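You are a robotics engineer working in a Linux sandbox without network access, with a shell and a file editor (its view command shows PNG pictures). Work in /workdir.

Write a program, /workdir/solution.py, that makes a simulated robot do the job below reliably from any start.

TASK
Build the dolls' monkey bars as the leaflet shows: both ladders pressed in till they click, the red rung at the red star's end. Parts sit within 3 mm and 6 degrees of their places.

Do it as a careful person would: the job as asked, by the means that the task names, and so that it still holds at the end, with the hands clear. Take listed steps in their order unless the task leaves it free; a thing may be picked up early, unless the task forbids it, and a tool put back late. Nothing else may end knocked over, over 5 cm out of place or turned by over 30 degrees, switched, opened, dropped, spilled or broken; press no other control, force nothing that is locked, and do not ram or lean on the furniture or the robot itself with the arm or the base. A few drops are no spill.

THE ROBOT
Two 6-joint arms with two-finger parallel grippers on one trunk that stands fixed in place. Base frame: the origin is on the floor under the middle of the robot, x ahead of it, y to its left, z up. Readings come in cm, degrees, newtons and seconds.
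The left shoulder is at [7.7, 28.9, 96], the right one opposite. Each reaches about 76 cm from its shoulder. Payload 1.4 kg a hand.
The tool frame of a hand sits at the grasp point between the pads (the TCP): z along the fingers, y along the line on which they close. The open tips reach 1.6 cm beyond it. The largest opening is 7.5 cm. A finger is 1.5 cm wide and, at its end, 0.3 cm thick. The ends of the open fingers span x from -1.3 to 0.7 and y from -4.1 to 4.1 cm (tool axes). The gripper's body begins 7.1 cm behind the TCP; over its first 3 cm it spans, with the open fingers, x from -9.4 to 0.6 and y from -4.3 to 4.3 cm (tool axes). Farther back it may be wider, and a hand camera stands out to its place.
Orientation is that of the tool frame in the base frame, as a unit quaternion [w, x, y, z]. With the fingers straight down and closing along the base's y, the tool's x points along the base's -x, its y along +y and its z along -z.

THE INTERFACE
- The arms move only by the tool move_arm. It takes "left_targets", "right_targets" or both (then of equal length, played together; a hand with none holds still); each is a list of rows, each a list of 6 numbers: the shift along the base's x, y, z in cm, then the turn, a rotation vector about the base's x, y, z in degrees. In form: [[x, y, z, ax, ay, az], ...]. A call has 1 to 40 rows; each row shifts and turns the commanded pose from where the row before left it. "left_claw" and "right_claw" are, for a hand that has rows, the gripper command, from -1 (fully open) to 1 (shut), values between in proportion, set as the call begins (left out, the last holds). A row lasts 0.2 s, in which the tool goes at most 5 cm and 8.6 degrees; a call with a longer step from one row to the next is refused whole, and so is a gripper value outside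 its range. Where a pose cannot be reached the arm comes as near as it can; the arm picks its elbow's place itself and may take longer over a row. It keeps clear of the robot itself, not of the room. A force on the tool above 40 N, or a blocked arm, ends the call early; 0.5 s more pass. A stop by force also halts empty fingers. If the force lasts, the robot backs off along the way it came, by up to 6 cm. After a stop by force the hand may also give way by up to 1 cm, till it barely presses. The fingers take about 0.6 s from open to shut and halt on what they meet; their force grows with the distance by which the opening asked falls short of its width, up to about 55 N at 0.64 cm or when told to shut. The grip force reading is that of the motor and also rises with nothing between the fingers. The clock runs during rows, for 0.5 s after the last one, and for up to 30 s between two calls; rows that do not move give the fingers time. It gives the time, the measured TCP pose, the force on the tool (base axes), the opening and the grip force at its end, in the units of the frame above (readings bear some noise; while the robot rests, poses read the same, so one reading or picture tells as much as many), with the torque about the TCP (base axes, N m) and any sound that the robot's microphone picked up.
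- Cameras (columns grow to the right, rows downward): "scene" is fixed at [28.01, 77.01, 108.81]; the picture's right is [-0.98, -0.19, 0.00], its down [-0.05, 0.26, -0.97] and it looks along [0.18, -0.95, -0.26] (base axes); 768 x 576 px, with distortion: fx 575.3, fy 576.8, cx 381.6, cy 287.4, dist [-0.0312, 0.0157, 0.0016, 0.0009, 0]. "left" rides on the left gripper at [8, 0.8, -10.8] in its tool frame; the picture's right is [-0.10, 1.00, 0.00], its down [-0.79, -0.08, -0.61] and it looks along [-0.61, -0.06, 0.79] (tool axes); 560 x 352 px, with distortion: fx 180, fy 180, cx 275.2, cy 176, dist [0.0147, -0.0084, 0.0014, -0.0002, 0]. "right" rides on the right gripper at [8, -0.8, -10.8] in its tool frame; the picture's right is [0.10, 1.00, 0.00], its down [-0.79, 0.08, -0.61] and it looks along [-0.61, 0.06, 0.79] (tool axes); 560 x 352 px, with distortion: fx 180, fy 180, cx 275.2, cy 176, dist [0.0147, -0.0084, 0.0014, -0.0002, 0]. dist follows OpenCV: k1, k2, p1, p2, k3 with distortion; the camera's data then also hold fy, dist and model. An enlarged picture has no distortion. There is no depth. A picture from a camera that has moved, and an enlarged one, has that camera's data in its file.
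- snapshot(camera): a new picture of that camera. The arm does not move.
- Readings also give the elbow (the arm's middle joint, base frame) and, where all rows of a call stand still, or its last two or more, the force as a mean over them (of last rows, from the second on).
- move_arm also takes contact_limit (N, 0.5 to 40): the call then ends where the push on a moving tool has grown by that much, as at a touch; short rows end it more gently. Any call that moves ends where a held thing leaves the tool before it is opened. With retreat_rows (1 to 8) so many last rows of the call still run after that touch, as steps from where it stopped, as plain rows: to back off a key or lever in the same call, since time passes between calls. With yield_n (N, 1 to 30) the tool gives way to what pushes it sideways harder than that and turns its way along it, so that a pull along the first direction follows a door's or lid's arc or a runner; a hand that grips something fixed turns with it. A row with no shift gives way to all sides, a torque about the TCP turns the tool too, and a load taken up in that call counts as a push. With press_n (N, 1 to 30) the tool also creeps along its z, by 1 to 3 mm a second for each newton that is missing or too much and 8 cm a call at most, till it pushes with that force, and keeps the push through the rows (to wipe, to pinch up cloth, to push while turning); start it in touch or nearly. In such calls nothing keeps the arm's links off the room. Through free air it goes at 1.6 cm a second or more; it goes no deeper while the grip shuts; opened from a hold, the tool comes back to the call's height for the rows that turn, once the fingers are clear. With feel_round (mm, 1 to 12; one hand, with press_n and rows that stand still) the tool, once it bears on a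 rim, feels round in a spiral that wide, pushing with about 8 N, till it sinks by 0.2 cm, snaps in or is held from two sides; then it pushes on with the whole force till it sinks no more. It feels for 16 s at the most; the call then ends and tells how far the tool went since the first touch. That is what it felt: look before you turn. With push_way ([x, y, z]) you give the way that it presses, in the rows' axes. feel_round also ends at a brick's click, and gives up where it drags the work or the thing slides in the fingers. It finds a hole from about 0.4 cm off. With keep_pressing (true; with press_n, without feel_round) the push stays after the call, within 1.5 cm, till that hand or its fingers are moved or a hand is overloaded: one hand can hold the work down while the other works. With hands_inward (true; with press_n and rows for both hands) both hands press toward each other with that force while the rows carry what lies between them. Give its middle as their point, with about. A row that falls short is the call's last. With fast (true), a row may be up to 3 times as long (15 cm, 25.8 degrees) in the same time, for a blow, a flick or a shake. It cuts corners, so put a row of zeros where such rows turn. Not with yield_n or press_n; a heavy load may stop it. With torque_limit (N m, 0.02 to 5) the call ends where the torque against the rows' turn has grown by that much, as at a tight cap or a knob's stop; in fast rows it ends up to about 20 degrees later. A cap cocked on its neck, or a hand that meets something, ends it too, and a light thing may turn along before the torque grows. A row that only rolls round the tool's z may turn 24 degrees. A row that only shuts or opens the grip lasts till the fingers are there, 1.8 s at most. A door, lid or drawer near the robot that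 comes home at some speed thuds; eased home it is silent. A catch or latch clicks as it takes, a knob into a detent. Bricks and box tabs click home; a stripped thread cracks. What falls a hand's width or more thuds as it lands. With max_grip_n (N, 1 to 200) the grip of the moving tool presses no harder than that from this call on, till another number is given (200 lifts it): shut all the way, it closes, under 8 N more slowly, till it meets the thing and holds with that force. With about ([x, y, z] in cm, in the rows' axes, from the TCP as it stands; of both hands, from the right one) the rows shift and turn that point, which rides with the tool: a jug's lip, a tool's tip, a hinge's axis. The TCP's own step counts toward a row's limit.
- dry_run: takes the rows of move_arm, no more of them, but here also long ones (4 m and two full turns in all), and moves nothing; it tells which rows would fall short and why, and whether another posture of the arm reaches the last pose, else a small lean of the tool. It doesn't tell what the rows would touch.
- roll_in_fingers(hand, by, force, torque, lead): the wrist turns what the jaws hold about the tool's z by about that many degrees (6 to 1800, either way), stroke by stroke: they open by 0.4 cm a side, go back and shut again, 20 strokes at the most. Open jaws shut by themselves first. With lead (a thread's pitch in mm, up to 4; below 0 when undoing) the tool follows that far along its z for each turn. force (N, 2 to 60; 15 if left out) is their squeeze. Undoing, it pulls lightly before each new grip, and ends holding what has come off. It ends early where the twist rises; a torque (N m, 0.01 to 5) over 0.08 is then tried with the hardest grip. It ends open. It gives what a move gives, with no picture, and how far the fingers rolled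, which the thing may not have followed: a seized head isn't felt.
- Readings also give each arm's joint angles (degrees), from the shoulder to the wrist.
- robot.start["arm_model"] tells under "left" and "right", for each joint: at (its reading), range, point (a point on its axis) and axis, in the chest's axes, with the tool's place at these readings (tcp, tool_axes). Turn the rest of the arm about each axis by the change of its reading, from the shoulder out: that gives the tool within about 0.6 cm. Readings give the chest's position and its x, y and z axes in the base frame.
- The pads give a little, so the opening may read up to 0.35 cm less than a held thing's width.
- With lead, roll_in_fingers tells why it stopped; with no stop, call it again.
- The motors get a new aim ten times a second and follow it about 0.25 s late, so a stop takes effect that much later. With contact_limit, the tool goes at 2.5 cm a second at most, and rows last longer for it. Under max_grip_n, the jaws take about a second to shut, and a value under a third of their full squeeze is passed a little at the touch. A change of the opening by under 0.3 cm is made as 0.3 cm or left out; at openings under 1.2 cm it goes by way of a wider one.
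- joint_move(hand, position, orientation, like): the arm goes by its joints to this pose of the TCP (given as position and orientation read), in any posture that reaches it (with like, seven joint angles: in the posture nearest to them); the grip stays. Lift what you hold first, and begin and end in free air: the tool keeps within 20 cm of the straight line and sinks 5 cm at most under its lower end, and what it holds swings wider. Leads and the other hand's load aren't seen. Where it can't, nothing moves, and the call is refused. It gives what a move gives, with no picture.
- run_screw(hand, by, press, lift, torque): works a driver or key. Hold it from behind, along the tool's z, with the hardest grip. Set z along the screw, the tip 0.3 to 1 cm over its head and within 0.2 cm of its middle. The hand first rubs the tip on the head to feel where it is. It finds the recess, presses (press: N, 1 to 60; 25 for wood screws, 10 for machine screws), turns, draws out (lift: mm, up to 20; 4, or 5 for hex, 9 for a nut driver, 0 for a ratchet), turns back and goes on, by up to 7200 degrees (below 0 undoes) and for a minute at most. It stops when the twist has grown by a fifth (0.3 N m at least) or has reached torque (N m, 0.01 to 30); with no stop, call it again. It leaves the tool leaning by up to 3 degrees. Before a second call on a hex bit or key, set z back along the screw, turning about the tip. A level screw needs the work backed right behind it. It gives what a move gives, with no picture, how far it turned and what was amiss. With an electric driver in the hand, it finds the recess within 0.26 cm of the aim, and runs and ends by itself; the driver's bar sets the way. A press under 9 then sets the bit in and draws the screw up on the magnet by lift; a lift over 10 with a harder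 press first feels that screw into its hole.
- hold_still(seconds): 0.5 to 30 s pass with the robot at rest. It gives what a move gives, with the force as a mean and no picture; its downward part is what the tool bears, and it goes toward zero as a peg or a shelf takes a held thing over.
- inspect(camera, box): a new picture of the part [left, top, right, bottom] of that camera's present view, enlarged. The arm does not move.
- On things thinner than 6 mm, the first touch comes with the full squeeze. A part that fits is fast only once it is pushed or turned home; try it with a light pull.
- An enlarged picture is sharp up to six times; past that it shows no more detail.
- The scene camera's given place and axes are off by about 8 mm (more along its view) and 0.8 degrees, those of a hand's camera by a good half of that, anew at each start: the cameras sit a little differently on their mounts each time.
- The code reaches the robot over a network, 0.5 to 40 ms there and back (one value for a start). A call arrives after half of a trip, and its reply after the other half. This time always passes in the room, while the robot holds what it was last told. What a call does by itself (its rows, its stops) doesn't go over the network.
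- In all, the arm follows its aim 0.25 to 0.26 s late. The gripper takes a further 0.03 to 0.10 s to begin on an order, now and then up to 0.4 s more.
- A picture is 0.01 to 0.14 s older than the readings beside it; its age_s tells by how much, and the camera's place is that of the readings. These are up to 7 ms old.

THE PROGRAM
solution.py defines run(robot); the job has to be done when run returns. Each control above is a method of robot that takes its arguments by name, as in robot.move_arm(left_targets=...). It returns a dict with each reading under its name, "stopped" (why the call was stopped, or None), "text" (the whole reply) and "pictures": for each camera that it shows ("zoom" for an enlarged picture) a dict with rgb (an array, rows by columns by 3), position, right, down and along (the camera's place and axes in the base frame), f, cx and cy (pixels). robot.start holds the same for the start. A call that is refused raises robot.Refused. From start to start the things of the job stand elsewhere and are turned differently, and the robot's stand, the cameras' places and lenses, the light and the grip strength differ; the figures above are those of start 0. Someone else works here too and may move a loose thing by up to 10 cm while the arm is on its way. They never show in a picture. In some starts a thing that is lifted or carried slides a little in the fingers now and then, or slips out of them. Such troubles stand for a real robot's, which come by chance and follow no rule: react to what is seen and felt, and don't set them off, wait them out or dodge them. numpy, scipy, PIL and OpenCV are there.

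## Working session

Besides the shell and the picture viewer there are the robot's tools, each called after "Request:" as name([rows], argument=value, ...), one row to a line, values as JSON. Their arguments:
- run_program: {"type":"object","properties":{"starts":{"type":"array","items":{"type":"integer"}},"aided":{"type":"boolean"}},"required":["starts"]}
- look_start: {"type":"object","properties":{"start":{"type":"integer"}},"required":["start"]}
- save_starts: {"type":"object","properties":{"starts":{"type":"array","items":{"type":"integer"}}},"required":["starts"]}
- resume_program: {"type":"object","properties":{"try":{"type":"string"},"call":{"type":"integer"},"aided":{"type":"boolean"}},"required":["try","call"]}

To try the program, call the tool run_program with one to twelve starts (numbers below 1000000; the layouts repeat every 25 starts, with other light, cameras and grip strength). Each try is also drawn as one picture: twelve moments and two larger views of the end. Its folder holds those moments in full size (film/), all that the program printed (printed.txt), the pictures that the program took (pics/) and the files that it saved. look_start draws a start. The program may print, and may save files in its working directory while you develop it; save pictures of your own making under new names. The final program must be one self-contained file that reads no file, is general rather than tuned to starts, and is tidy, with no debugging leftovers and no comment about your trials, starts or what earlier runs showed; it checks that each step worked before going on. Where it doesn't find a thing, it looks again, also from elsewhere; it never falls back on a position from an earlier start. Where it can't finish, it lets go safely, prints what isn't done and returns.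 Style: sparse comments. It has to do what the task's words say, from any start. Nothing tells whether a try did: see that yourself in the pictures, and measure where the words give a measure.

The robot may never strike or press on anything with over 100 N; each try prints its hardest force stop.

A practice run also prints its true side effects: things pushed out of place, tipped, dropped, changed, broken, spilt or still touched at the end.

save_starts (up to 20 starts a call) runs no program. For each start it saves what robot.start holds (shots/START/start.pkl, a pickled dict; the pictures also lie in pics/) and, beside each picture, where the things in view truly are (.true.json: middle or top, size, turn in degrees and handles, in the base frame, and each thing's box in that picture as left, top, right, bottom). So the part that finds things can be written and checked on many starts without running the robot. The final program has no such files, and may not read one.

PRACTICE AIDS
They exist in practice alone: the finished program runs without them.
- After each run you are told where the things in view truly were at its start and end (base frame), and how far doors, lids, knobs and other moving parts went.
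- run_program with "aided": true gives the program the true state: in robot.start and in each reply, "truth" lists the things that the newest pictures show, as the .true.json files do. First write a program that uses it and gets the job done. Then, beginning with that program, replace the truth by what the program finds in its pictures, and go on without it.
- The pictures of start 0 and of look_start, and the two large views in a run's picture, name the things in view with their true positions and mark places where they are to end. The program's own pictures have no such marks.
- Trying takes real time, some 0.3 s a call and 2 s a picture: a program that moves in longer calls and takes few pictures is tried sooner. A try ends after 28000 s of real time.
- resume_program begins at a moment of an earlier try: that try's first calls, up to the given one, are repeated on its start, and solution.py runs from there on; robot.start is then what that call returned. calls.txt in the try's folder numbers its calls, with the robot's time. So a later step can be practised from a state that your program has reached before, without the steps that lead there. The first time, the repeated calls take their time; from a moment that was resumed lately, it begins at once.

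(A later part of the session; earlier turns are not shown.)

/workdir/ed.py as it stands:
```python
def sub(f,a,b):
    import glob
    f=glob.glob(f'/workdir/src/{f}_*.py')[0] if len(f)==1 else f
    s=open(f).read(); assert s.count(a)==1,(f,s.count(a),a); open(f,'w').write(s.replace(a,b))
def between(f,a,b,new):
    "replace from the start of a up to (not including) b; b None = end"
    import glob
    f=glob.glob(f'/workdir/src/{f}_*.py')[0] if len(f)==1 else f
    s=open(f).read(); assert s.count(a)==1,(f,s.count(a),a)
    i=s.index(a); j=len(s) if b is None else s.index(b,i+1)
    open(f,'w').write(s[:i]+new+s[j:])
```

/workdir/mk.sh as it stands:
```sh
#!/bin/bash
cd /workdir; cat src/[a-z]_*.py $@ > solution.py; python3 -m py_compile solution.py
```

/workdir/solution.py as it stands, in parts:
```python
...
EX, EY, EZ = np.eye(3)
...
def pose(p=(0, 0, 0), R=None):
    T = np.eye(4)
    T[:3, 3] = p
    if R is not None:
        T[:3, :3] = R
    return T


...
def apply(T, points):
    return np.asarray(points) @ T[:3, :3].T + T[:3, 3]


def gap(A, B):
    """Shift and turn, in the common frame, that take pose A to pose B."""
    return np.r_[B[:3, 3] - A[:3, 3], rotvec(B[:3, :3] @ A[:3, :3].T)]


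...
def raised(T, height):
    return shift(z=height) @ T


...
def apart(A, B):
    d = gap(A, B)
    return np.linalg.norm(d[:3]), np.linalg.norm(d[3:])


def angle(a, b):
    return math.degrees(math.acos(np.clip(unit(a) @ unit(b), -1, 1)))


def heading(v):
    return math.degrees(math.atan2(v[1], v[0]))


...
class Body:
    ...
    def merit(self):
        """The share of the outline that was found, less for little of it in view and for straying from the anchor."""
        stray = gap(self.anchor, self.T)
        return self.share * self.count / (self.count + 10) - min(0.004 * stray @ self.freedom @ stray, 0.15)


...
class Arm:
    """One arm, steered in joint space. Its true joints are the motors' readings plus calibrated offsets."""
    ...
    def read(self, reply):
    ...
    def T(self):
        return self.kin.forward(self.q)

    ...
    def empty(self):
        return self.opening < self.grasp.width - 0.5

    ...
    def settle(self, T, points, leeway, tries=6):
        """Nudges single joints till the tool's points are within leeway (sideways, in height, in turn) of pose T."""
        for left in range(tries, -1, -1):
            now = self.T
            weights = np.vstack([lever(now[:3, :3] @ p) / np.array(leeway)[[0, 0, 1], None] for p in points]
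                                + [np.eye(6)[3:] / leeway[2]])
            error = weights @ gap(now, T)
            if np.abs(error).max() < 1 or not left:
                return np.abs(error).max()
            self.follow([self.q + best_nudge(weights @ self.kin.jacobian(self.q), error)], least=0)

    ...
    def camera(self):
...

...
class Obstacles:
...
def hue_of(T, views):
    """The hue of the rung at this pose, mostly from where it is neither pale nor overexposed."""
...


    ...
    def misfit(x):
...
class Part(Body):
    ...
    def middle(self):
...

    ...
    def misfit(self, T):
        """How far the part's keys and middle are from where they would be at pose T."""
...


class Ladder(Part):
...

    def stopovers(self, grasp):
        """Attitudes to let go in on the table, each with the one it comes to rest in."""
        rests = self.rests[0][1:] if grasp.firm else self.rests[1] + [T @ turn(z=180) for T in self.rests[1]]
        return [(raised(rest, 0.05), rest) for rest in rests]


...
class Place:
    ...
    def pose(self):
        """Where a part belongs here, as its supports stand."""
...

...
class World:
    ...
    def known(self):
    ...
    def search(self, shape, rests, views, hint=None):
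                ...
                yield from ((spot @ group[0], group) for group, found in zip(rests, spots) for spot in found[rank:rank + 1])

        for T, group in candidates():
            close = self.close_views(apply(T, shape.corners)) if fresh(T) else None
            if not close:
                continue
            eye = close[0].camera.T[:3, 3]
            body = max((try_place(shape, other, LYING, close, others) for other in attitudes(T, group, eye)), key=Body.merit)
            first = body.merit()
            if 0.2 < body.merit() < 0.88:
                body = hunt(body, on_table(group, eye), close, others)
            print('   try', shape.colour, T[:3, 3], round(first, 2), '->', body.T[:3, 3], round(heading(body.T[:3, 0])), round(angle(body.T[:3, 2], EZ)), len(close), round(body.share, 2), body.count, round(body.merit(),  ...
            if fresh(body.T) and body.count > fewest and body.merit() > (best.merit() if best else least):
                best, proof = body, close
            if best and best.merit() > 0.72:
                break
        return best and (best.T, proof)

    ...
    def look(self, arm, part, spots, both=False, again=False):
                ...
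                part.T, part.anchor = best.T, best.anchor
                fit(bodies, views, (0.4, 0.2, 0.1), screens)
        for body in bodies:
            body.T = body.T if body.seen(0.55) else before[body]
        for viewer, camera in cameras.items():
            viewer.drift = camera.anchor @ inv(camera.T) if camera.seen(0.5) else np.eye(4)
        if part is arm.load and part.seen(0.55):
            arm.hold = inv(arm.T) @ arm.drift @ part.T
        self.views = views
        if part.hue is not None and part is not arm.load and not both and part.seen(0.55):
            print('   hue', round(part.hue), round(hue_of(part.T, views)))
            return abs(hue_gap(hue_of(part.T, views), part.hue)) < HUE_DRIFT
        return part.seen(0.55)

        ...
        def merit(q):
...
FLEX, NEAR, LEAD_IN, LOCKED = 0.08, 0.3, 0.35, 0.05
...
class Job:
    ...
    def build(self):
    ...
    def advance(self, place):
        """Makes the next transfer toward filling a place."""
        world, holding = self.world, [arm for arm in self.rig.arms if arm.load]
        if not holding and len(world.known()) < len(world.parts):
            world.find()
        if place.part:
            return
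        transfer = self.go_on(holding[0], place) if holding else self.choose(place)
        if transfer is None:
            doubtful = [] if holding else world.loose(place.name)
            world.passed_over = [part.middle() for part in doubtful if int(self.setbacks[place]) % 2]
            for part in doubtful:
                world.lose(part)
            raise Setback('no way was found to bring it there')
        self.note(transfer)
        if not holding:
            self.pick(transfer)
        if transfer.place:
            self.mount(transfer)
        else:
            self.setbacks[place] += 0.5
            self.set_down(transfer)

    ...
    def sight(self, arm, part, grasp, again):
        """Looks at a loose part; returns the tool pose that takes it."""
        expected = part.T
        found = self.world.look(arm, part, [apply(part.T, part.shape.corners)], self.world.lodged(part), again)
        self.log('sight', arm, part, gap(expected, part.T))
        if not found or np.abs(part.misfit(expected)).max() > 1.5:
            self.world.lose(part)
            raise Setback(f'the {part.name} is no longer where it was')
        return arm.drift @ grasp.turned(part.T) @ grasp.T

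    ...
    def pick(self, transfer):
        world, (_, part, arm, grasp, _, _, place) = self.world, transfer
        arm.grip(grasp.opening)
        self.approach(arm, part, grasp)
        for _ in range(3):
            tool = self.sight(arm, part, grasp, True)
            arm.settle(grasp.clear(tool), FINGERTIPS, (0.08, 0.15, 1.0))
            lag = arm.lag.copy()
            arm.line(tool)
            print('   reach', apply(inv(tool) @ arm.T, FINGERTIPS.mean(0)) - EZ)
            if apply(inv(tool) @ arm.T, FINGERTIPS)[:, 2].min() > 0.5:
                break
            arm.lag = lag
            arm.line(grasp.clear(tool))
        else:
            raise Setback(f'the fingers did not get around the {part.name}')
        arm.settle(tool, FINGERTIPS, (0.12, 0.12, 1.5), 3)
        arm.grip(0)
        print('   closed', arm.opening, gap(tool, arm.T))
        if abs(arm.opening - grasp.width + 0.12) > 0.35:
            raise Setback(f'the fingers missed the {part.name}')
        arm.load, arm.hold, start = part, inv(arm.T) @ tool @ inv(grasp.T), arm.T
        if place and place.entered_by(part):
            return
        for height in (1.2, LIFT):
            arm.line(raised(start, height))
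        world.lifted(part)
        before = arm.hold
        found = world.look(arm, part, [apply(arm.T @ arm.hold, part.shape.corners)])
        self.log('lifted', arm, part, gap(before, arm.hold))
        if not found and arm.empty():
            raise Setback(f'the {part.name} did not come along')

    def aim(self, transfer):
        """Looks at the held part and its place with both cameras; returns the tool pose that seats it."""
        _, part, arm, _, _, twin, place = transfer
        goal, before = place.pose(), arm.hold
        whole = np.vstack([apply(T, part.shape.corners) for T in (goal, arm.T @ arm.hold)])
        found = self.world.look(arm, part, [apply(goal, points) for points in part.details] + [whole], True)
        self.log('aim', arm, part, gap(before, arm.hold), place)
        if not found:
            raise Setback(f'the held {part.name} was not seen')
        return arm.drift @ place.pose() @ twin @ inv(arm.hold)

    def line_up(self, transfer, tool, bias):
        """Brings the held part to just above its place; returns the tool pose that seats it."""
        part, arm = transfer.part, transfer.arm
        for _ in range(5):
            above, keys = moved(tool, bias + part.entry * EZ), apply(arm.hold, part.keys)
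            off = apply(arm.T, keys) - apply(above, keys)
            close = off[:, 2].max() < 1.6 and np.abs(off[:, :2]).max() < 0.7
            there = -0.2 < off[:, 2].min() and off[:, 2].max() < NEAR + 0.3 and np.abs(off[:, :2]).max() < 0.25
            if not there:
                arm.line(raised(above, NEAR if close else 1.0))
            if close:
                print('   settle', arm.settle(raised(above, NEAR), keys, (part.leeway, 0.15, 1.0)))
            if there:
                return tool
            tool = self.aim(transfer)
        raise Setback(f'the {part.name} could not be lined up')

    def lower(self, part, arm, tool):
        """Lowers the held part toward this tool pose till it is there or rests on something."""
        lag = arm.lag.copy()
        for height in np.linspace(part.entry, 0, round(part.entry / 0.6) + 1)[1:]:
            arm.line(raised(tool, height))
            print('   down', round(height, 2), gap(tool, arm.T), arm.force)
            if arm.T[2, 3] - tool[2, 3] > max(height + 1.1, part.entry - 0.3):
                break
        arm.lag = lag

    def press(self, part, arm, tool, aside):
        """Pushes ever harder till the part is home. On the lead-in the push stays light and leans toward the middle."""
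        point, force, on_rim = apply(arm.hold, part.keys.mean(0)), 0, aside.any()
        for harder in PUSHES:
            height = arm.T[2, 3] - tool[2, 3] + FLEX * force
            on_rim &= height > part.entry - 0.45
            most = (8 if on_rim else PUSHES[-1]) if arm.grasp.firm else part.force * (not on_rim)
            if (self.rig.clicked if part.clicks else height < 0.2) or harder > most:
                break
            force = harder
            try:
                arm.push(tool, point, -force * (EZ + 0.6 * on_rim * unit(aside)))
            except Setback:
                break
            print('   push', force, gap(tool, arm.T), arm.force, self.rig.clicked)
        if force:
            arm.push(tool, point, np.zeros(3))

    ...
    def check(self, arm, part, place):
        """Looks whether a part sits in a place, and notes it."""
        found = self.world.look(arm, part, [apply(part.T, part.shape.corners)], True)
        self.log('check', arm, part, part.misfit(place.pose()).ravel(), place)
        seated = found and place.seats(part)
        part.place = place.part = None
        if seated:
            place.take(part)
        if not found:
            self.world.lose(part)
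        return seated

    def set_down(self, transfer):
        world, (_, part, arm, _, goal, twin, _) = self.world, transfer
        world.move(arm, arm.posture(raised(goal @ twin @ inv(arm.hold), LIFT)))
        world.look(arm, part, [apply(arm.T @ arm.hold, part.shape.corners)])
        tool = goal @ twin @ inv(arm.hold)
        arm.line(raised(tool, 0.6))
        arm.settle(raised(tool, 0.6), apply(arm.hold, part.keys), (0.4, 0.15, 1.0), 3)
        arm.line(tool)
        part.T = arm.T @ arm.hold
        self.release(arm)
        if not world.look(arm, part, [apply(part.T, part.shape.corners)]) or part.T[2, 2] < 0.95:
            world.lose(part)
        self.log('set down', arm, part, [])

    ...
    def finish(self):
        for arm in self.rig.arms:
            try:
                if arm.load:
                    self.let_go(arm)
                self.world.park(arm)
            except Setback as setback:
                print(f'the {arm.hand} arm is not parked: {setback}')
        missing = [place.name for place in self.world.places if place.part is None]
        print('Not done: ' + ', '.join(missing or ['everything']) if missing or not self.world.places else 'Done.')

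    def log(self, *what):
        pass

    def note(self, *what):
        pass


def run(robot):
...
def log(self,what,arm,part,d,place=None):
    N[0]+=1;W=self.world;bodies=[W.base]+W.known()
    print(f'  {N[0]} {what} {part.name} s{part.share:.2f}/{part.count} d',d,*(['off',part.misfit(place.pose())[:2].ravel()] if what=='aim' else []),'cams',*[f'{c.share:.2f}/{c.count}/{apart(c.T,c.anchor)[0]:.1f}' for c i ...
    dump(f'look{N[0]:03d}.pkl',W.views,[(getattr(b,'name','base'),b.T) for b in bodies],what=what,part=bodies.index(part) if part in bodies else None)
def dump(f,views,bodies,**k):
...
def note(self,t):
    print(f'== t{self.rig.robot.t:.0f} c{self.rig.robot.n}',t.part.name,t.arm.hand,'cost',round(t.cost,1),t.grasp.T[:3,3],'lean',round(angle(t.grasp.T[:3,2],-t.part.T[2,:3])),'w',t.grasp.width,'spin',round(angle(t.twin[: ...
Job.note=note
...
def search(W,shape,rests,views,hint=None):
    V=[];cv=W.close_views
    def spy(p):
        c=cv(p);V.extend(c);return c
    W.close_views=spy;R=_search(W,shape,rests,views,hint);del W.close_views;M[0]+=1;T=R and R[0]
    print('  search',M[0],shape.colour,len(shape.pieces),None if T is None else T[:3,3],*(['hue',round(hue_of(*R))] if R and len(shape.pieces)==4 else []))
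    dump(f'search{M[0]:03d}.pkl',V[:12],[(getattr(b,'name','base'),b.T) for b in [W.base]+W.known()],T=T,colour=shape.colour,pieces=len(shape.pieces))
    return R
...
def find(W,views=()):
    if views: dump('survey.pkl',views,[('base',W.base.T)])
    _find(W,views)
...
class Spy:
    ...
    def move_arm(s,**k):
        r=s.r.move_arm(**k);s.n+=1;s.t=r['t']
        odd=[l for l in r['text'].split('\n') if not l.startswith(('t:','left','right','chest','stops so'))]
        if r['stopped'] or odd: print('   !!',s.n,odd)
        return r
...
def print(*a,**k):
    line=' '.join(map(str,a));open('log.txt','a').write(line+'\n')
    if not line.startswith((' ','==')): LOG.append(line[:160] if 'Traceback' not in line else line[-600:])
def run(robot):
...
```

```bash
cd /workdir && cat > e5.py <<'E'
from ed import *
import re
def drop(f,*starts):
    import glob
    p=glob.glob(f'src/{f}_*.py')[0];L=open(p).read().split('\n')
    for s in starts:
        k=[i for i,l in enumerate(L) if l.strip().startswith(s)]
        assert len(k)==1,(s,k);del L[k[0]]
    open(p,'w').write('\n'.join(L))
drop('h','first = body.merit()',"print('   try'",'self.views = views',"print('   hue'")
drop('j','self.note(transfer)',"self.log('sight'","print('   reach'","print('   closed'",'before = arm.hold',"self.log('lifted'","self.log('aim'","print('   down'","print('   push'","self.log('check'","self.log('set down'")
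sub('j',"goal, before = place.pose(), arm.hold","goal = place.pose()")
sub('j',"print('   settle', arm.settle(raised(above, NEAR), keys, (part.leeway, 0.15, 1.0)))","arm.settle(raised(above, NEAR), keys, (part.leeway, 0.15, 1.0))")
sub('j','''
    def log(self, *what):
        pass

    def note(self, *what):
        pass
''','')
sub('j','''        found = self.world.look(arm, part, [apply(goal, points) for points in part.details] + [whole], True)
        if not found:
''','''        if not self.world.look(arm, part, [apply(goal, points) for points in part.details] + [whole], True):
''')
sub('j','''        found = world.look(arm, part, [apply(arm.T @ arm.hold, part.shape.corners)])
        if not found and arm.empty():
''','''        if not world.look(arm, part, [apply(arm.T @ arm.hold, part.shape.corners)]) and arm.empty():
''')
sub('j','''        print('Not done: ' + ', '.join(missing or ['everything']) if missing or not self.world.places else 'Done.')
''','''        if not self.world.places:
            print('Not done: nothing was built.')
        elif missing:
            print(f'Not done: {", ".join(missing)}.')
        else:
            print('Done.')
''')
sub('d','''        for left in range(tries, -1, -1):
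            now = self.T
''','''        for _ in range(tries):
            now = self.T
''')
sub('d','''            if np.abs(error).max() < 1 or not left:
                return np.abs(error).max()
''','''            if np.abs(error).max() < 1:
                return
''')
E
PYTHONPATH=. python3 e5.py; cat > exp/dev.py <<'E'


import pickle,time,traceback,sys
np.set_printoptions(precision=2,suppress=True,linewidth=190)
N=[0];VIEWS=[]
_wf=widening_fit
def widening_fit(bodies,views,screens):
    VIEWS[:]=views;_wf(bodies,views,screens)
_look=World.look
def look(W,arm,part,*a,**k):
    what=sys._getframe(1).f_code.co_name;place=sys._getframe(1).f_locals.get('place');held=part is arm.load
    before=arm.hold if held else part.T
    r=_look(W,arm,part,*a,**k);N[0]+=1;bodies=[W.base]+W.known()
    print(f'  {N[0]} {what} {part.name} s{part.share:.2f}/{part.count} d',gap(before,arm.hold if held else part.T),*(['off',part.misfit(place.pose())[:2].ravel()] if what in('aim','check') else []),'cams',*[f'{c.share:.2f}/{c.count}/{apart(c.T,c.anchor)[0]:.1f}' for c in {v.camera:v for v in VIEWS}],'' if r else 'NOT SEEN')
    dump(f'look{N[0]:03d}.pkl',VIEWS,[(getattr(b,'name','base'),b.T) for b in bodies],what=what,part=bodies.index(part) if part in bodies else None)
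    return r
World.look=look
def dump(f,views,bodies,**k):
    pickle.dump(dict(views=[dict(pic=dict(rgb=cv2.imencode('.jpg',(v.rgb*255).round().astype('u1'),[1,97])[1],f=v.f,cx=v.centre[0],cy=v.centre[1]),T=v.camera.T,anchor=v.camera.anchor,cover=cv2.imencode('.png',np.minimum(v.cover*4,255).astype('u1'))[1]) for v in views],bodies=bodies,**k),open(f,'wb'))
def noted(f):
    def g(self,*a):
        t=f(self,*a)
        if t: print(f'== t{self.rig.robot.t:.0f} c{self.rig.robot.n}',t.part.name,t.arm.hand,'cost',round(t.cost,1),t.grasp.T[:3,3],'lean',round(angle(t.grasp.T[:3,2],-t.part.T[2,:3])),'w',t.grasp.width,'spin',round(angle(t.twin[:3,2],EZ)),'from',t.part.middle(),'' if t.place else ('stopover',t.goal[:3,3],round(heading(t.goal[:3,0]))))
        return t
    return g
Job.choose=noted(Job.choose);Job.go_on=noted(Job.go_on)
_push=Arm.push
def push(arm,T,point,force):
    _push(arm,T,point,force)
    if force.any(): print('   push',round(-force[2],1),gap(T,arm.T),arm.force,arm.rig.clicked)
Arm.push=push
_grip=Arm.grip
def grip(arm,o):
    _grip(arm,o)
    if o==0: print('   closed',arm.opening)
Arm.grip=grip
_survey=World.survey
def survey(W):
    _survey(W);print('  base',W.base.T[:3,3],round(heading(W.base.T[:3,0]),1),*[a.offsets for a in W.rig.arms])
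World.survey=survey
_search=World.search
M=[0]
def search(W,shape,rests,views,hint=None):
    V=[];cv=W.close_views
    def spy(p):
        L=sys._getframe(1).f_locals
        if 'body' in L and V: print('   tried',L['body'].T[:3,3],round(L['body'].merit(),2),L['body'].count)
        c=cv(p);V.extend(c);return c
    W.close_views=spy;R=_search(W,shape,rests,views,hint);del W.close_views;M[0]+=1;T=R and R[0]
    print('  search',M[0],shape.colour,len(shape.pieces),*([None] if T is None else [T[:3,3],round(heading(T[:3,0])),round(angle(T[:3,2],EZ))]),*(['hue',round(hue_of(*R))] if R and len(shape.pieces)==4 else []))
    dump(f'search{M[0]:03d}.pkl',V[:12],[(getattr(b,'name','base'),b.T) for b in [W.base]+W.known()],T=T,colour=shape.colour,pieces=len(shape.pieces))
    return R
World.search=search
_find=World.find
def find(W,views=()):
    if views: dump('survey.pkl',views,[('base',W.base.T)])
    _find(W,views)
World.find=find
class Spy:
    def __init__(s,r): s.r,s.start,s.n,s.t,s.Refused=r,r.start,0,0,r.Refused
    def inspect(s,**k): s.n+=1;return s.r.inspect(**k)
    def move_arm(s,**k):
        r=s.r.move_arm(**k);s.n+=1;s.t=r['t']
        odd=[l for l in r['text'].split('\n') if not l.startswith(('t:','left','right','chest','stops so'))]
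        if r['stopped'] or odd: print('   !!',s.n,odd)
        return r
import builtins
LOG=[]
def print(*a,**k):
    line=' '.join(map(str,a));open('log.txt','a').write(line+'\n')
    if not line.startswith((' ','==')): LOG.append(line[:160] if 'Traceback' not in line else line[-600:])
def run(robot):
    t=time.time();job=Job(Spy(robot))
    try: job.build();job.finish()
    except Exception: print(traceback.format_exc())
    builtins.print('\n'.join(LOG)[-900:])
E
./mk.sh; python3 -m pyflakes solution.py 2>&1 | head; awk 'length>125' solution.py | wc -l; ./mk.sh exp/dev.py; du -sh runs; df -h /workdir | tail -1
```

```text
python3.13: No module named pyflakes
5
8.3G	runs
/dev/vda        252G  9.9G   72G  13% /
```

Request:
run_program(starts=[56,71,72,73,74,75,76,77,78,79,80,82])

```text
start 56: the program ran to its end; ended at 563 s after 541 calls; force stops 0; side effects: none; picture: runs/031_start56/film.png
truly, at the start (base frame, cm): notched rail middle [68.2, 28.2, 74.9], turned -116.0 degrees; notched rail middle [28.7, 10.0, 74.9], turned 85.0 degrees; red rung middle [43.7, -22.0, 75.6], turned -85.0 degrees; orange rung middle [42.6, -9.0, 75.6], turned -85.0 degrees; yellow rung middle [44.1, -26.6, 75.6], turned -85.0 degrees; green rung middle [43.0, -13.4, 75.6], turned -85.0 degrees; blue rung middle [43.4, -17.8, 75.6], turned -85.0 degrees; end ladder middle [47.0, 26.7, 82.6], turned -79.0 degrees; end ladder middle [48.4, 20.0, 82.6], turned -79.0 degrees; ladder holder middle [47.7, 23.3, 74.9], turned -79.0 degrees; rung holder middle [43.4, -17.7, 75.0], turned -85.0 degrees
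truly, at the end (base frame, cm): notched rail middle [59.9, 0.1, 90.1], turned -90.0 degrees; notched rail middle [53.8, 0.1, 90.1], turned 90.0 degrees; red rung middle [56.8, 6.9, 90.4], turned -90.0 degrees; orange rung middle [56.8, 3.5, 90.4], turned -90.0 degrees; yellow rung middle [56.8, 0.1, 90.4], turned -90.0 degrees; green rung middle [56.8, -3.3, 90.4], turned -90.0 degrees; blue rung middle [56.8, -6.7, 90.4], turned -90.0 degrees; end ladder middle [56.8, 10.2, 83.2], turned -90.0 degrees; end ladder middle [56.8, -10.2, 83.2], turned -90.0 degrees; ladder holder middle [47.5, 23.0, 74.9], turned -79.0 degrees; rung holder middle [43.3, -17.7, 75.0], turned -85.0 degrees; tower roof middle [50.3, 53.5, 76.9], turned -93.0 degrees; tower post middle [62.0, 50.0, 79.2], turned -90.0 degrees
Done.

start 71: the program ran to its end; ended at 619 s after 571 calls; force stops 0; side effects: none; picture: runs/031_start71/film.png
truly, at the start (base frame, cm): notched rail middle [39.1, -9.3, 74.9], turned 17.0 degrees; notched rail middle [37.5, -19.8, 74.9], turned 12.0 degrees; red rung middle [51.7, -42.3, 75.6], turned -94.0 degrees; orange rung middle [52.7, -29.3, 75.6], turned -94.0 degrees; yellow rung middle [51.4, -46.8, 75.6], turned -94.0 degrees; green rung middle [52.4, -33.6, 75.6], turned -94.0 degrees; blue rung middle [52.1, -38.0, 75.6], turned -94.0 degrees; end ladder middle [71.0, 18.7, 82.6], turned -86.0 degrees; end ladder middle [71.5, 12.0, 82.6], turned -86.0 degrees; rung holder middle [52.1, -38.0, 75.0], turned -94.0 degrees
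truly, at the end (base frame, cm): notched rail middle [59.9, -5.0, 90.1], turned -90.0 degrees; notched rail middle [53.8, -5.1, 90.1], turned 90.0 degrees; red rung middle [56.8, 1.7, 90.4], turned -89.0 degrees; orange rung middle [56.9, -1.6, 90.4], turned -89.0 degrees; yellow rung middle [56.9, -5.1, 90.4], turned -89.0 degrees; green rung middle [57.0, -8.5, 90.4], turned -89.0 degrees; blue rung middle [56.9, -11.9, 90.4], turned -89.0 degrees; end ladder middle [56.8, -15.2, 83.2], turned -90.0 degrees; end ladder middle [56.8, 5.2, 83.2], turned -90.0 degrees; tower roof middle [50.3, 48.5, 76.9], turned -93.0 degrees; rung holder middle [52.1, -38.7, 75.0], turned -95.0 degrees; tower post middle [62.0, 45.0, 79.2], turned -90.0 degrees; tower post middle [62.0, 51.0, 79.2], turned -90.0 degrees
rail: stopped in row 7 (left hand): the held thing left the tool; the commanded pose is now the measured one
rail: the rail is no longer where it was
Done.

start 72: the program ran to its end; ended at 495 s after 440 calls; force stops 0; side effects: none; picture: runs/031_start72/film.png
truly, at the start (base frame, cm): notched rail middle [63.4, 3.9, 74.9], turned -86.0 degrees; notched rail middle [41.1, 8.2, 74.9], turned -174.0 degrees; red rung middle [54.4, -38.3, 75.6], turned -73.0 degrees; orange rung middle [50.7, -25.8, 75.6], turned -73.0 degrees; yellow rung middle [55.7, -42.6, 75.6], turned -73.0 degrees; green rung middle [51.9, -30.0, 75.6], turned -73.0 degrees; blue rung middle [53.2, -34.2, 75.6], turned -73.0 degrees; end ladder middle [51.7, 22.7, 82.6], turned -105.0 degrees; end ladder middle [49.9, 16.1, 82.6], turned -105.0 degrees; tower roof middle [50.3, 48.5, 76.9], turned -93.0 degrees; rung holder middle [53.2, -34.1, 75.0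], turned -73.0 degrees; ladder holder middle [50.8, 19.4, 74.9], turned -105.0 degrees; tower post middle [62.0, 45.0, 79.2], turned -90.0 degrees; tower post middle [62.0, 51.0, 79.2], turned -90.0 degrees; tower post middle [67.6, 45.0, 79.2], turned -90.0 degrees; post holder middle [64.8, 48.0, 74.8], turned -90.0 degrees
truly, at the end (base frame, cm): notched rail middle [63.4, 3.9, 74.9], turned -86.0 degrees; notched rail middle [59.8, -4.9, 90.1], turned 90.0 degrees; red rung middle [54.4, -38.3, 75.6], turned -73.0 degrees; orange rung middle [50.7, -25.8, 75.6], turned -73.0 degrees; yellow rung middle [55.7, -42.6, 75.6], turned -73.0 degrees; green rung middle [51.9, -30.0, 75.6], turned -73.0 degrees; blue rung middle [53.2, -34.2, 75.6], turned -73.0 degrees; end ladder middle [56.8, -15.2, 83.2], turned -90.0 degrees; end ladder middle [56.8, 5.2, 83.2], turned -90.0 degrees; tower roof middle [50.3, 48.5, 76.9], turned -93.0 degrees; ladder holder middle [50.8, 19.4, 74.9], turned -105.0 degrees; rung holder middle [53.2, -34.1, 75.0], turned -73.0 degrees; tower post middle [62.0, 45.0, 79.2], turned -90.0 degrees; tower post middle [62.0, 51.0, 79.2], turned -90.0 degrees
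rail: the rail is no longer where it was
rail: the rail is no longer where it was
rail: the rail is no longer where it was
rail: no way was found to bring it there
rail: no way was found to bring it there
rail: no way was found to bring it there
rail: no way was found to bring it there
rail: no way was found to bring it there
rail: no way was found to bring it there
rail: no way was found to bring it there
rail: no way was found to bring it there
Not done: rail, red rung, orange rung, yellow rung, green rung, blue rung.

start 73: the program ran to its end; ended at 622 s after 652 calls; force stops 0; side effects: none; picture: runs/031_start73/film.png
truly, at the start (base frame, cm): notched rail middle [43.1, -1.8, 74.9], turned 60.0 degrees; notched rail middle [42.4, 21.2, 74.9], turned 174.0 degrees; red rung middle [44.7, -34.6, 75.6], turned -71.0 degrees; orange rung middle [40.3, -22.3, 75.6], turned -71.0 degrees; yellow rung middle [46.2, -38.9, 75.6], turned -71.0 degrees; green rung middle [41.8, -26.4, 75.6], turned -71.0 degrees; blue rung middle [43.3, -30.6, 75.6], turned -71.0 degrees; end ladder middle [67.7, 30.5, 82.6], turned -122.0 degrees; end ladder middle [64.2, 24.7, 82.6], turned -122.0 degrees; rung holder middle [43.2, -30.5, 75.0], turned -71.0 degrees
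truly, at the end (base frame, cm): notched rail middle [59.9, 0.0, 90.1], turned 90.0 degrees; notched rail middle [53.9, 0.1, 90.1], turned 90.0 degrees; red rung middle [57.0, 6.8, 90.4], turned -90.0 degrees; orange rung middle [57.0, 3.4, 90.4], turned -90.0 degrees; yellow rung middle [56.9, 0.1, 90.4], turned -90.0 degrees; green rung middle [57.0, -3.4, 90.4], turned -90.0 degrees; blue rung middle [56.9, -6.7, 90.4], turned -90.0 degrees; end ladder middle [56.8, 10.2, 83.2], turned -90.0 degrees; end ladder middle [56.8, -10.2, 83.2], turned -90.0 degrees; rung holder middle [43.3, -30.6, 75.0], turned -71.0 degrees; tower roof middle [50.3, 53.5, 76.9], turned -93.0 degrees; tower post middle [62.0, 50.0, 79.2], turned -90.0 degrees
Done.

start 74: the program ran to its end; ended at 534 s after 531 calls; force stops 0; side effects: none; picture: runs/031_start74/film.png
truly, at the start (base frame, cm): notched rail middle [43.3, 15.3, 74.9], turned 99.0 degrees; notched rail middle [37.5, -12.4, 74.9], turned 106.0 degrees; red rung middle [51.0, -31.1, 75.6], turned -88.0 degrees; orange rung middle [50.5, -18.0, 75.6], turned -88.0 degrees; yellow rung middle [51.2, -35.6, 75.6], turned -88.0 degrees; green rung middle [50.7, -22.4, 75.6], turned -88.0 degrees; blue rung middle [50.8, -26.8, 75.6], turned -88.0 degrees; end ladder middle [73.1, 25.4, 82.6], turned -122.0 degrees; end ladder middle [69.5, 19.6, 82.6], turned -122.0 degrees; rung holder middle [50.8, -26.7, 75.0], turned -88.0 degrees
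truly, at the end (base frame, cm): notched rail middle [53.9, 0.0, 90.1], turned 90.0 degrees; notched rail middle [59.9, 0.1, 90.1], turned 90.0 degrees; red rung middle [56.9, 6.8, 90.4], turned -90.0 degrees; orange rung middle [56.9, 3.5, 90.4], turned -90.0 degrees; yellow rung middle [56.8, 0.0, 90.4], turned -90.0 degrees; green rung middle [56.9, -3.3, 90.4], turned -90.0 degrees; blue rung middle [56.9, -6.7, 90.4], turned -90.0 degrees; end ladder middle [56.8, -10.2, 83.2], turned -90.0 degrees; end ladder middle [56.8, 10.2, 83.2], turned -90.0 degrees; rung holder middle [50.8, -26.8, 75.0], turned -88.0 degrees; tower roof middle [50.3, 53.5, 76.9], turned -93.0 degrees; tower post middle [62.0, 50.0, 79.2], turned -90.0 degrees
Done.

start 75: the program ran to its end; ended at 573 s after 562 calls; force stops 0; side effects: none; picture: runs/031_start75/film.png
truly, at the start (base frame, cm): notched rail middle [35.9, 15.1, 74.9], turned -27.0 degrees; notched rail middle [29.8, -11.3, 74.9], turned -125.0 degrees; red rung middle [54.9, -34.9, 75.6], turned -100.0 degrees; orange rung middle [57.1, -22.0, 75.6], turned -100.0 degrees; yellow rung middle [54.1, -39.4, 75.6], turned -100.0 degrees; green rung middle [56.3, -26.4, 75.6], turned -100.0 degrees; blue rung middle [55.6, -30.7, 75.6], turned -100.0 degrees; end ladder middle [65.6, 28.3, 82.6], turned -120.0 degrees; end ladder middle [62.2, 22.4, 82.6], turned -120.0 degrees; tower roof middle [50.3, 53.5, 76.9], turned -93.0 degrees; tower post middle [62.0, 50.0, 79.2], turned -90.0 degrees; tower post middle [62.0, 56.0, 79.2], turned -90.0 degrees; tower post middle [67.6, 50.0, 79.2], turned -90.0 degrees; post holder middle [64.8, 53.0, 74.8], turned -90.0 degrees; ladder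 holder middle [63.9, 25.4, 74.9], turned -120.0 degrees; rung holder middle [55.6, -30.6, 75.0], turned -100.0 degrees
truly, at the end (base frame, cm): notched rail middle [59.9, 0.0, 90.1], turned -90.0 degrees; notched rail middle [53.9, 0.0, 90.1], turned -90.0 degrees; red rung middle [56.9, 6.8, 90.4], turned -90.0 degrees; orange rung middle [57.0, 3.4, 90.4], turned -90.0 degrees; yellow rung middle [57.0, 0.0, 90.4], turned -91.0 degrees; green rung middle [57.0, -3.4, 90.4], turned -91.0 degrees; blue rung middle [57.0, -6.8, 90.4], turned -91.0 degrees; end ladder middle [56.8, -10.2, 83.2], turned -90.0 degrees; end ladder middle [56.8, 10.2, 83.2], turned -90.0 degrees; tower roof middle [50.3, 53.5, 76.9], turned -93.0 degrees; rung holder middle [55.6, -30.7, 75.0], turned -100.0 degrees; tower post middle [62.0, 50.0, 79.2], turned -90.0 degrees
rail: stopped in row 1 (left hand): the held thing left the tool; the commanded pose is now the measured one
Done.

start 76: the program ran to its end; ended at 521 s after 519 calls; force stops 0; side effects: none; picture: runs/031_start76/film.png
truly, at the start (base frame, cm): notched rail middle [51.3, 16.6, 74.9], turned 74.0 degrees; notched rail middle [38.2, -6.9, 74.9], turned 15.0 degrees; red rung middle [49.0, -31.7, 75.6], turned -77.0 degrees; orange rung middle [46.1, -18.9, 75.6], turned -77.0 degrees; yellow rung middle [50.0, -36.1, 75.6], turned -77.0 degrees; green rung middle [47.0, -23.2, 75.6], turned -77.0 degrees; blue rung middle [48.0, -27.5, 75.6], turned -77.0 degrees; end ladder middle [67.1, 29.2, 82.6], turned -114.0 degrees; end ladder middle [64.4, 23.0, 82.6], turned -114.0 degrees; rung holder middle [48.0, -27.4, 75.0], turned -77.0 degrees
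truly, at the end (base frame, cm): notched rail middle [53.8, 0.1, 90.1], turned 90.0 degrees; notched rail middle [59.8, 0.0, 90.1], turned 90.0 degrees; red rung middle [56.8, 6.8, 90.4], turned -91.0 degrees; orange rung middle [56.9, 3.5, 90.4], turned -91.0 degrees; yellow rung middle [56.8, 0.0, 90.4], turned -91.0 degrees; green rung middle [56.8, -3.4, 90.4], turned -91.0 degrees; blue rung middle [56.9, -6.8, 90.4], turned -91.0 degrees; end ladder middle [56.8, -10.2, 83.2], turned -90.0 degrees; end ladder middle [56.8, 10.2, 83.2], turned -90.0 degrees; rung holder middle [48.0, -27.7, 75.0], turned -77.0 degrees; tower roof middle [50.3, 53.5, 76.9], turned -93.0 degrees; tower post middle [62.0, 50.0, 79.2], turned -90.0 degrees
Done.

start 77: the program ran to its end; ended at 713 s after 594 calls; force stops 0; side effects: none; picture: runs/031_start77/film.png
truly, at the start (base frame, cm): notched rail middle [47.9, 5.9, 74.9], turned -108.0 degrees; notched rail middle [67.1, 8.4, 74.9], turned -90.0 degrees; red rung middle [53.3, -30.2, 75.6], turned -60.0 degrees; orange rung middle [46.9, -18.9, 75.6], turned -60.0 degrees; yellow rung middle [55.5, -34.2, 75.6], turned -60.0 degrees; green rung middle [49.0, -22.7, 75.6], turned -60.0 degrees; blue rung middle [51.2, -26.5, 75.6], turned -60.0 degrees; end ladder middle [50.7, 28.4, 82.6], turned -95.0 degrees; end ladder middle [50.1, 21.7, 82.6], turned -95.0 degrees; tower roof middle [50.3, 53.5, 76.9], turned -93.0 degrees; ladder holder middle [50.4, 25.1, 74.9], turned -95.0 degrees; tower post middle [62.0, 50.0, 79.2], turned -90.0 degrees; tower post middle [62.0, 56.0, 79.2], turned -90.0 degrees; tower post middle [67.6, 50.0, 79.2], turned -90.0 degrees; post holder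 middle [64.8, 53.0, 74.8], turned -90.0 degrees; tower post middle [67.6, 56.0, 79.2], turned -90.0 degrees
truly, at the end (base frame, cm): notched rail middle [59.8, 0.0, 90.1], turned -90.0 degrees; notched rail middle [67.1, 8.4, 74.9], turned -90.0 degrees; red rung middle [53.3, -30.2, 75.6], turned -60.0 degrees; orange rung middle [46.9, -18.9, 75.6], turned -60.0 degrees; yellow rung middle [55.5, -34.2, 75.6], turned -60.0 degrees; green rung middle [49.0, -22.7, 75.6], turned -60.0 degrees; blue rung middle [51.2, -26.5, 75.6], turned -60.0 degrees; end ladder middle [56.8, 10.2, 83.2], turned -90.0 degrees; end ladder middle [56.8, -10.2, 83.2], turned -90.0 degrees; ladder holder middle [50.1, 25.1, 74.9], turned -94.0 degrees; rung holder middle [51.2, -26.5, 75.0], turned -60.0 degrees; tower roof middle [50.3, 53.5, 76.9], turned -93.0 degrees; tower post middle [62.0, 50.0, 79.2], turned -90.0 degrees
ladder: the rail is no longer where it was
rail: no way was found to bring it there
rail: no way was found to bring it there
rail: no way was found to bring it there
rail: no way was found to bring it there
rail: no way was found to bring it there
rail: no way was found to bring it there
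rail: no way was found to bring it there
rail: no way was found to bring it there
Not done: rail, red rung, orange rung, yellow rung, green rung, blue rung.

start 78: the program ran to its end; ended at 599 s after 563 calls; force stops 0; side effects: none; picture: runs/031_start78/film.png
truly, at the start (base frame, cm): notched rail middle [37.7, 21.5, 74.9], turned 9.0 degrees; notched rail middle [64.8, -8.6, 74.9], turned -89.0 degrees; red rung middle [48.1, -33.9, 75.6], turned -103.0 degrees; orange rung middle [50.9, -21.2, 75.6], turned -103.0 degrees; yellow rung middle [47.1, -38.4, 75.6], turned -103.0 degrees; green rung middle [50.0, -25.5, 75.6], turned -103.0 degrees; blue rung middle [49.0, -29.8, 75.6], turned -103.0 degrees; end ladder middle [54.9, 29.5, 82.6], turned -60.0 degrees; end ladder middle [58.3, 23.6, 82.6], turned -60.0 degrees; rung holder middle [49.0, -29.7, 75.0], turned -103.0 degrees; ladder holder middle [56.6, 26.6, 74.9], turned -60.0 degrees
truly, at the end (base frame, cm): notched rail middle [53.8, 0.1, 90.1], turned -90.0 degrees; notched rail middle [59.8, 0.0, 90.1], turned -90.0 degrees; red rung middle [57.0, 6.9, 90.4], turned -90.0 degrees; orange rung middle [56.8, 3.4, 90.4], turned -91.0 degrees; yellow rung middle [56.8, 0.1, 90.4], turned -90.0 degrees; green rung middle [56.8, -3.4, 90.4], turned -90.0 degrees; blue rung middle [56.8, -6.8, 90.4], turned -90.0 degrees; end ladder middle [56.8, 10.2, 83.2], turned -90.0 degrees; end ladder middle [56.8, -10.2, 83.2], turned -90.0 degrees; rung holder middle [49.0, -29.8, 75.0], turned -103.0 degrees; tower roof middle [50.3, 53.5, 76.9], turned -93.0 degrees; ladder holder middle [56.5, 26.5, 74.9], turned -60.0 degrees; tower post middle [62.0, 50.0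, 79.2], turned -90.0 degrees
Done.

start 79: the program ran to its end; ended at 523 s after 529 calls; force stops 0; side effects: none; picture: runs/031_start79/film.png
truly, at the start (base frame, cm): notched rail middle [44.0, 19.6, 74.9], turned -60.0 degrees; notched rail middle [34.7, -11.8, 74.9], turned -42.0 degrees; red rung middle [52.9, -34.4, 75.6], turned -114.0 degrees; orange rung middle [58.1, -22.4, 75.6], turned -114.0 degrees; yellow rung middle [51.1, -38.5, 75.6], turned -114.0 degrees; green rung middle [56.4, -26.5, 75.6], turned -114.0 degrees; blue rung middle [54.6, -30.5, 75.6], turned -114.0 degrees; end ladder middle [70.1, 28.8, 82.6], turned -70.0 degrees; end ladder middle [72.4, 22.5, 82.6], turned -70.0 degrees; rung holder middle [54.6, -30.4, 75.0], turned -114.0 degrees
truly, at the end (base frame, cm): notched rail middle [59.8, 0.0, 90.1], turned -90.0 degrees; notched rail middle [53.8, 0.0, 90.1], turned -90.0 degrees; red rung middle [56.7, 6.8, 90.4], turned -90.0 degrees; orange rung middle [56.8, 3.4, 90.4], turned -90.0 degrees; yellow rung middle [56.9, 0.0, 90.4], turned -90.0 degrees; green rung middle [56.8, -3.4, 90.4], turned -90.0 degrees; blue rung middle [56.7, -6.9, 90.4], turned -90.0 degrees; end ladder middle [56.8, 10.2, 83.2], turned -90.0 degrees; end ladder middle [56.8, -10.2, 83.2], turned -90.0 degrees; tower roof middle [50.3, 53.5, 76.9], turned -93.0 degrees; rung holder middle [54.5, -30.6, 75.0], turned -114.0 degrees; tower post middle [62.0, 50.0, 79.2], turned -90.0 degrees
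Done.

start 80: the program ran to its end; ended at 539 s after 536 calls; force stops 0; side effects: none; picture: runs/031_start80/film.png
truly, at the start (base frame, cm): notched rail middle [44.1, 14.6, 74.9], turned 93.0 degrees; notched rail middle [38.8, -4.1, 74.9], turned -174.0 degrees; red rung middle [48.1, -23.0, 75.6], turned -68.0 degrees; orange rung middle [43.1, -11.0, 75.6], turned -68.0 degrees; yellow rung middle [49.8, -27.2, 75.6], turned -68.0 degrees; green rung middle [44.8, -15.0, 75.6], turned -68.0 degrees; blue rung middle [46.5, -19.1, 75.6], turned -68.0 degrees; end ladder middle [55.0, 31.3, 82.6], turned -91.0 degrees; end ladder middle [54.9, 24.5, 82.6], turned -91.0 degrees; tower roof middle [50.3, 53.5, 76.9], turned -93.0 degrees; tower post middle [62.0, 50.0, 79.2], turned -90.0 degrees; ladder holder middle [55.0, 27.9, 74.9], turned -91.0 degrees; rung holder middle [46.4, -19.0, 75.0], turned -68.0 degrees; tower post middle [62.0, 56.0, 79.2], turned -90.0 degrees
truly, at the end (base frame, cm): notched rail middle [59.9, 0.0, 90.1], turned 90.0 degrees; notched rail middle [53.8, 0.0, 90.1], turned 90.0 degrees; red rung middle [56.8, 6.8, 90.4], turned -90.0 degrees; orange rung middle [56.9, 3.4, 90.4], turned -90.0 degrees; yellow rung middle [56.8, 0.0, 90.4], turned -90.0 degrees; green rung middle [56.9, -3.4, 90.4], turned -90.0 degrees; blue rung middle [57.0, -6.8, 90.4], turned -90.0 degrees; end ladder middle [56.8, 10.2, 83.2], turned -90.0 degrees; end ladder middle [56.8, -10.2, 83.2], turned -90.0 degrees; rung holder middle [46.4, -19.0, 75.0], turned -68.0 degrees; tower roof middle [50.3, 53.5, 76.9], turned -93.0 degrees; ladder holder middle [54.9, 27.9, 74.9], turned -92.0 degrees; tower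 post middle [62.0, 50.0, 79.2], turned -90.0 degrees
yellow rung: the yellow rung is no longer where it was
Done.

start 82: the program ran to its end; ended at 570 s after 553 calls; force stops 0; side effects: none; picture: runs/031_start82/film.png
truly, at the start (base frame, cm): notched rail middle [40.1, 6.7, 74.9], turned 155.0 degrees; notched rail middle [64.6, -10.9, 74.9], turned 80.0 degrees; red rung middle [50.3, -36.1, 75.6], turned -92.0 degrees; orange rung middle [50.8, -23.0, 75.6], turned -92.0 degrees; yellow rung middle [50.2, -40.6, 75.6], turned -92.0 degrees; green rung middle [50.7, -27.4, 75.6], turned -92.0 degrees; blue rung middle [50.5, -31.8, 75.6], turned -92.0 degrees; end ladder middle [61.9, 26.7, 82.6], turned -103.0 degrees; end ladder middle [60.4, 20.1, 82.6], turned -103.0 degrees; rung holder middle [50.5, -31.7, 75.0], turned -92.0 degrees
truly, at the end (base frame, cm): notched rail middle [53.9, 0.0, 90.1], turned 90.0 degrees; notched rail middle [59.9, 0.0, 90.1], turned 90.0 degrees; red rung middle [56.8, 6.8, 90.4], turned -90.0 degrees; orange rung middle [56.9, 3.4, 90.4], turned -90.0 degrees; yellow rung middle [57.0, 0.0, 90.4], turned -90.0 degrees; green rung middle [56.8, -3.4, 90.4], turned -89.0 degrees; blue rung middle [56.8, -6.8, 90.4], turned -90.0 degrees; end ladder middle [56.8, -10.2, 83.2], turned -90.0 degrees; end ladder middle [56.8, 10.2, 83.2], turned -90.0 degrees; rung holder middle [50.5, -31.8, 75.0], turned -92.0 degrees; tower roof middle [50.3, 53.5, 76.9], turned -93.0 degrees; tower post middle [62.0, 50.0, 79.2], turned -90.0 degrees
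ladder: the rail is no longer where it was
Done.
```

```bash
cd /workdir && grep -v "push\|aim\|closed" runs/031_start72/log.txt | cut -c1-170 | head -90
```

```text
  search 1 purple 20 [50.23 21.15 74.65] 167 0
  search 2 white 9 [41.04  9.51 74.9 ] 9 0
  search 3 white 9 [63.66  6.09 74.87] 96 1
  search 4 warm 4 [ 51.77 -23.98  75.79] 19 0 hue 25
  search 5 warm 4 [ 56.15 -36.36  75.72] 19 0 hue 3
  search 6 warm 4 [ 57.42 -40.47  75.83] 19 0 hue 42
  search 7 green 4 [ 53.29 -28.08  75.71] 19 0 hue 88
  search 8 blue 4 [ 54.79 -32.34  75.68] 19 0 hue -141
  base [57.29 -2.97 75.2 ] 2.3 [ 2.74  0.97  0.09  2.59  2.84 -3.1 ] [ 1.88 -0.02  0.03 -4.01 -1.01  3.23]
== t109 c98 ladder left cost 1.7 [ 0.8  -0.    7.67] lean 70 w 1.2 spin 0 from [51.02 24.46 82.6 ] 
  1 sight ladder s0.92/245 d [ 0.24  0.1   0.06  0.02 -0.87 -0.35] cams 0.92/245/0.0 
  2 sight ladder s0.91/201 d [-0.09  0.03 -0.06  0.14  0.56  0.09] cams 0.91/201/0.1 
  3 sight ladder s0.88/198 d [ 0.01 -0.01  0.01 -0.01  0.07 -0.07] cams 0.88/198/0.0 
  4 pick ladder s0.95/110 d [-0.06 -0.02 -0.12 -0.19 -1.2  -0.39] cams 0.95/110/0.0 
   !! 149 ['heard: snap']
== t173 c153 ladder left cost 0.7 [ 0.8  -0.   10.47] lean 55 w 1.2 spin 0 from [49.47 17.84 82.6 ] 
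  8 sight ladder s0.96/248 d [ 0.2   0.11  0.1  -0.09 -0.79 -0.17] cams 0.96/248/0.0 
  9 sight ladder s0.90/241 d [-0.28  0.03 -0.07  0.04  0.08 -0.1 ] cams 0.90/241/0.1 
  10 sight ladder s0.88/225 d [-0.12  0.06 -0.03  0.15  0.19 -0.13] cams 0.88/225/0.1 
  11 pick ladder s0.85/156 d [-0.42  0.04 -0.51  0.35 -0.8   0.07] cams 0.85/156/0.1 
   !! 191 ['heard: snap']
== t226 c195 rail right cost 1.1 [-5.1   0.74  1.48] lean 49 w 2.6 spin 0 from [63.66  6.09 74.87] 
  14 sight rail s0.87/165 d [-0.68  0.23  0.39 -0.05 -0.3   0.24] cams 0.87/165/0.2 
  15 sight rail s0.58/121 d [  0.99   0.38  -0.01  10.48 -88.67  -0.1 ] cams 0.81/121/0.2 
rail: the rail is no longer where it was
  search 9 white 9 [63.43  6.13 74.9 ] 96 0
== t252 c209 rail right cost 1.3 [-5.1   0.74  1.48] lean 48 w 2.6 spin 0 from [63.43  6.13 74.9 ] 
  16 sight rail s0.84/142 d [-0.58  0.2   0.41 -0.02 -0.54 -0.07] cams 0.87/142/0.3 
  17 sight rail s0.91/150 d [ 0.17 -0.04 -0.13  0.04  0.67  0.09] cams 0.91/150/0.2 
  18 sight rail s0.86/126 d [  1.08  -3.21   0.11  10.07 -89.2    0.1 ] cams 0.86/126/0.3 
rail: the rail is no longer where it was
   tried [63.25  5.85 74.91] 0.88 99
   tried [63.25  5.85 74.91] 0.88 99
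   tried [51.06 11.1  74.87] 0.43 136
   tried [51.06 11.1  74.87] 0.43 136
   tried [51.06 11.1  74.87] 0.43 136
   tried [41.15  9.69 74.87] 0.88 85
   tried [41.15  9.69 74.87] 0.88 85
  search 10 white 9 None
  search 11 white 9 [63.58  6.17 74.91] 97 1
== t290 c234 rail right cost 1.1 [-5.1   0.74  1.48] lean 49 w 2.6 spin 0 from [63.58  6.17 74.91] 
  19 sight rail s0.86/155 d [-0.74  0.13  0.45  0.01 -0.54  0.06] cams 0.86/155/0.3 
  20 sight rail s0.95/140 d [ 0.17 -0.01 -0.17 -0.03  0.8   0.  ] cams 0.95/140/0.2 
  21 sight rail s0.85/99 d [ 0.37 -3.45  0.08  0.04  0.32  0.15] cams 0.85/99/0.3 
rail: the rail is no longer where it was
  search 12 white 9 [63.43  6.16 74.88] 96 1
== t316 c250 rail right cost 0.2 [ 1.7  -0.74  1.48] lean 48 w 2.6 spin 0 from [41.04  9.51 74.9 ] 
  22 sight rail s0.96/395 d [ 0.08  0.25  0.05  0.45 -0.11  0.32] cams 0.96/395/0.0 
  23 sight rail s0.96/396 d [ 0.01 -0.02 -0.   -0.78 -0.08  0.01] cams 0.96/396/0.0 
  24 sight rail s0.95/401 d [ 0.    0.01  0.01 -0.18 -0.03  0.03] cams 0.95/401/0.0 
  25 pick rail s0.95/385 d [ 0.01 -0.13 -0.04  0.13 -0.48 -0.02] cams 0.95/385/0.0 
  30 check rail s0.94/722 d [ 0.04 -0.   -0.03 -0.   -1.33 -0.48] off [ 0.07  0.06 -0.01 -0.11  0.05  0.03] cams 0.95/572/0.2 0.96/596/0.1 
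rail: no way was found to bring it there
  search 13 white 9 [63.47  6.18 74.88] 96 1
rail: no way was found to bring it there
   tried [72.53  4.47 74.92] 0.35 50
   tried [69.81 -4.98 74.93] 0.13 12
  search 14 white 9 None
   tried [52.52 -1.13 74.72] 0.12 61
   tried [52.54 -8.09 74.84] 0.05 25
   tried [63.62  6.31 74.89] 0.94 219
   tried [52.47 -6.64 74.91] 0.05 22
   tried [52.47 -6.64 74.91] 0.05 22
  search 15 white 9 None
   tried [51.23  6.01 74.85] 0.14 22
   tried [51.23  6.01 74.85] 0.14 22
   tried [51.23  6.01 74.85] 0.14 22
  search 16 white 9 None
   tried [53.13 -8.09 74.93] 0.06 16
   tried [53.21 -5.89 74.87] 0.03 10
   tried [53.21 -5.89 74.87] 0.03 10
   tried [63.64  6.14 74.98] 0.94 319
   tried [51.67  6.17 74.93] 0.1 42
   tried [63.64  6.16 74.99] 0.95 221
  search 17 white 9 None
rail: no way was found to bring it there
  search 18 white 9 [63.27  6.   74.92] 96 1
rail: no way was found to bring it there
   tried [80.65 17.58 74.88] 0.47 118
   tried [80.65 17.58 74.88] 0.47 118
   tried [80.65 17.58 74.88] 0.47 118
   tried [80.65 17.58 74.88] 0.47 118
  search 19 white 9 None
   tried [51.87 -8.38 74.88] 0.14 61
   tried [51.87 -8.38 74.88] 0.14 61
   tried [51.77  0.15 74.82] 0.12 92
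   tried [52.72 -6.48 74.85] 0.08 45
   tried [63.56  6.19 74.92] 0.95 223
  search 20 white 9 None
   tried [52.12 -8.58 74.87] 0.18 15
```

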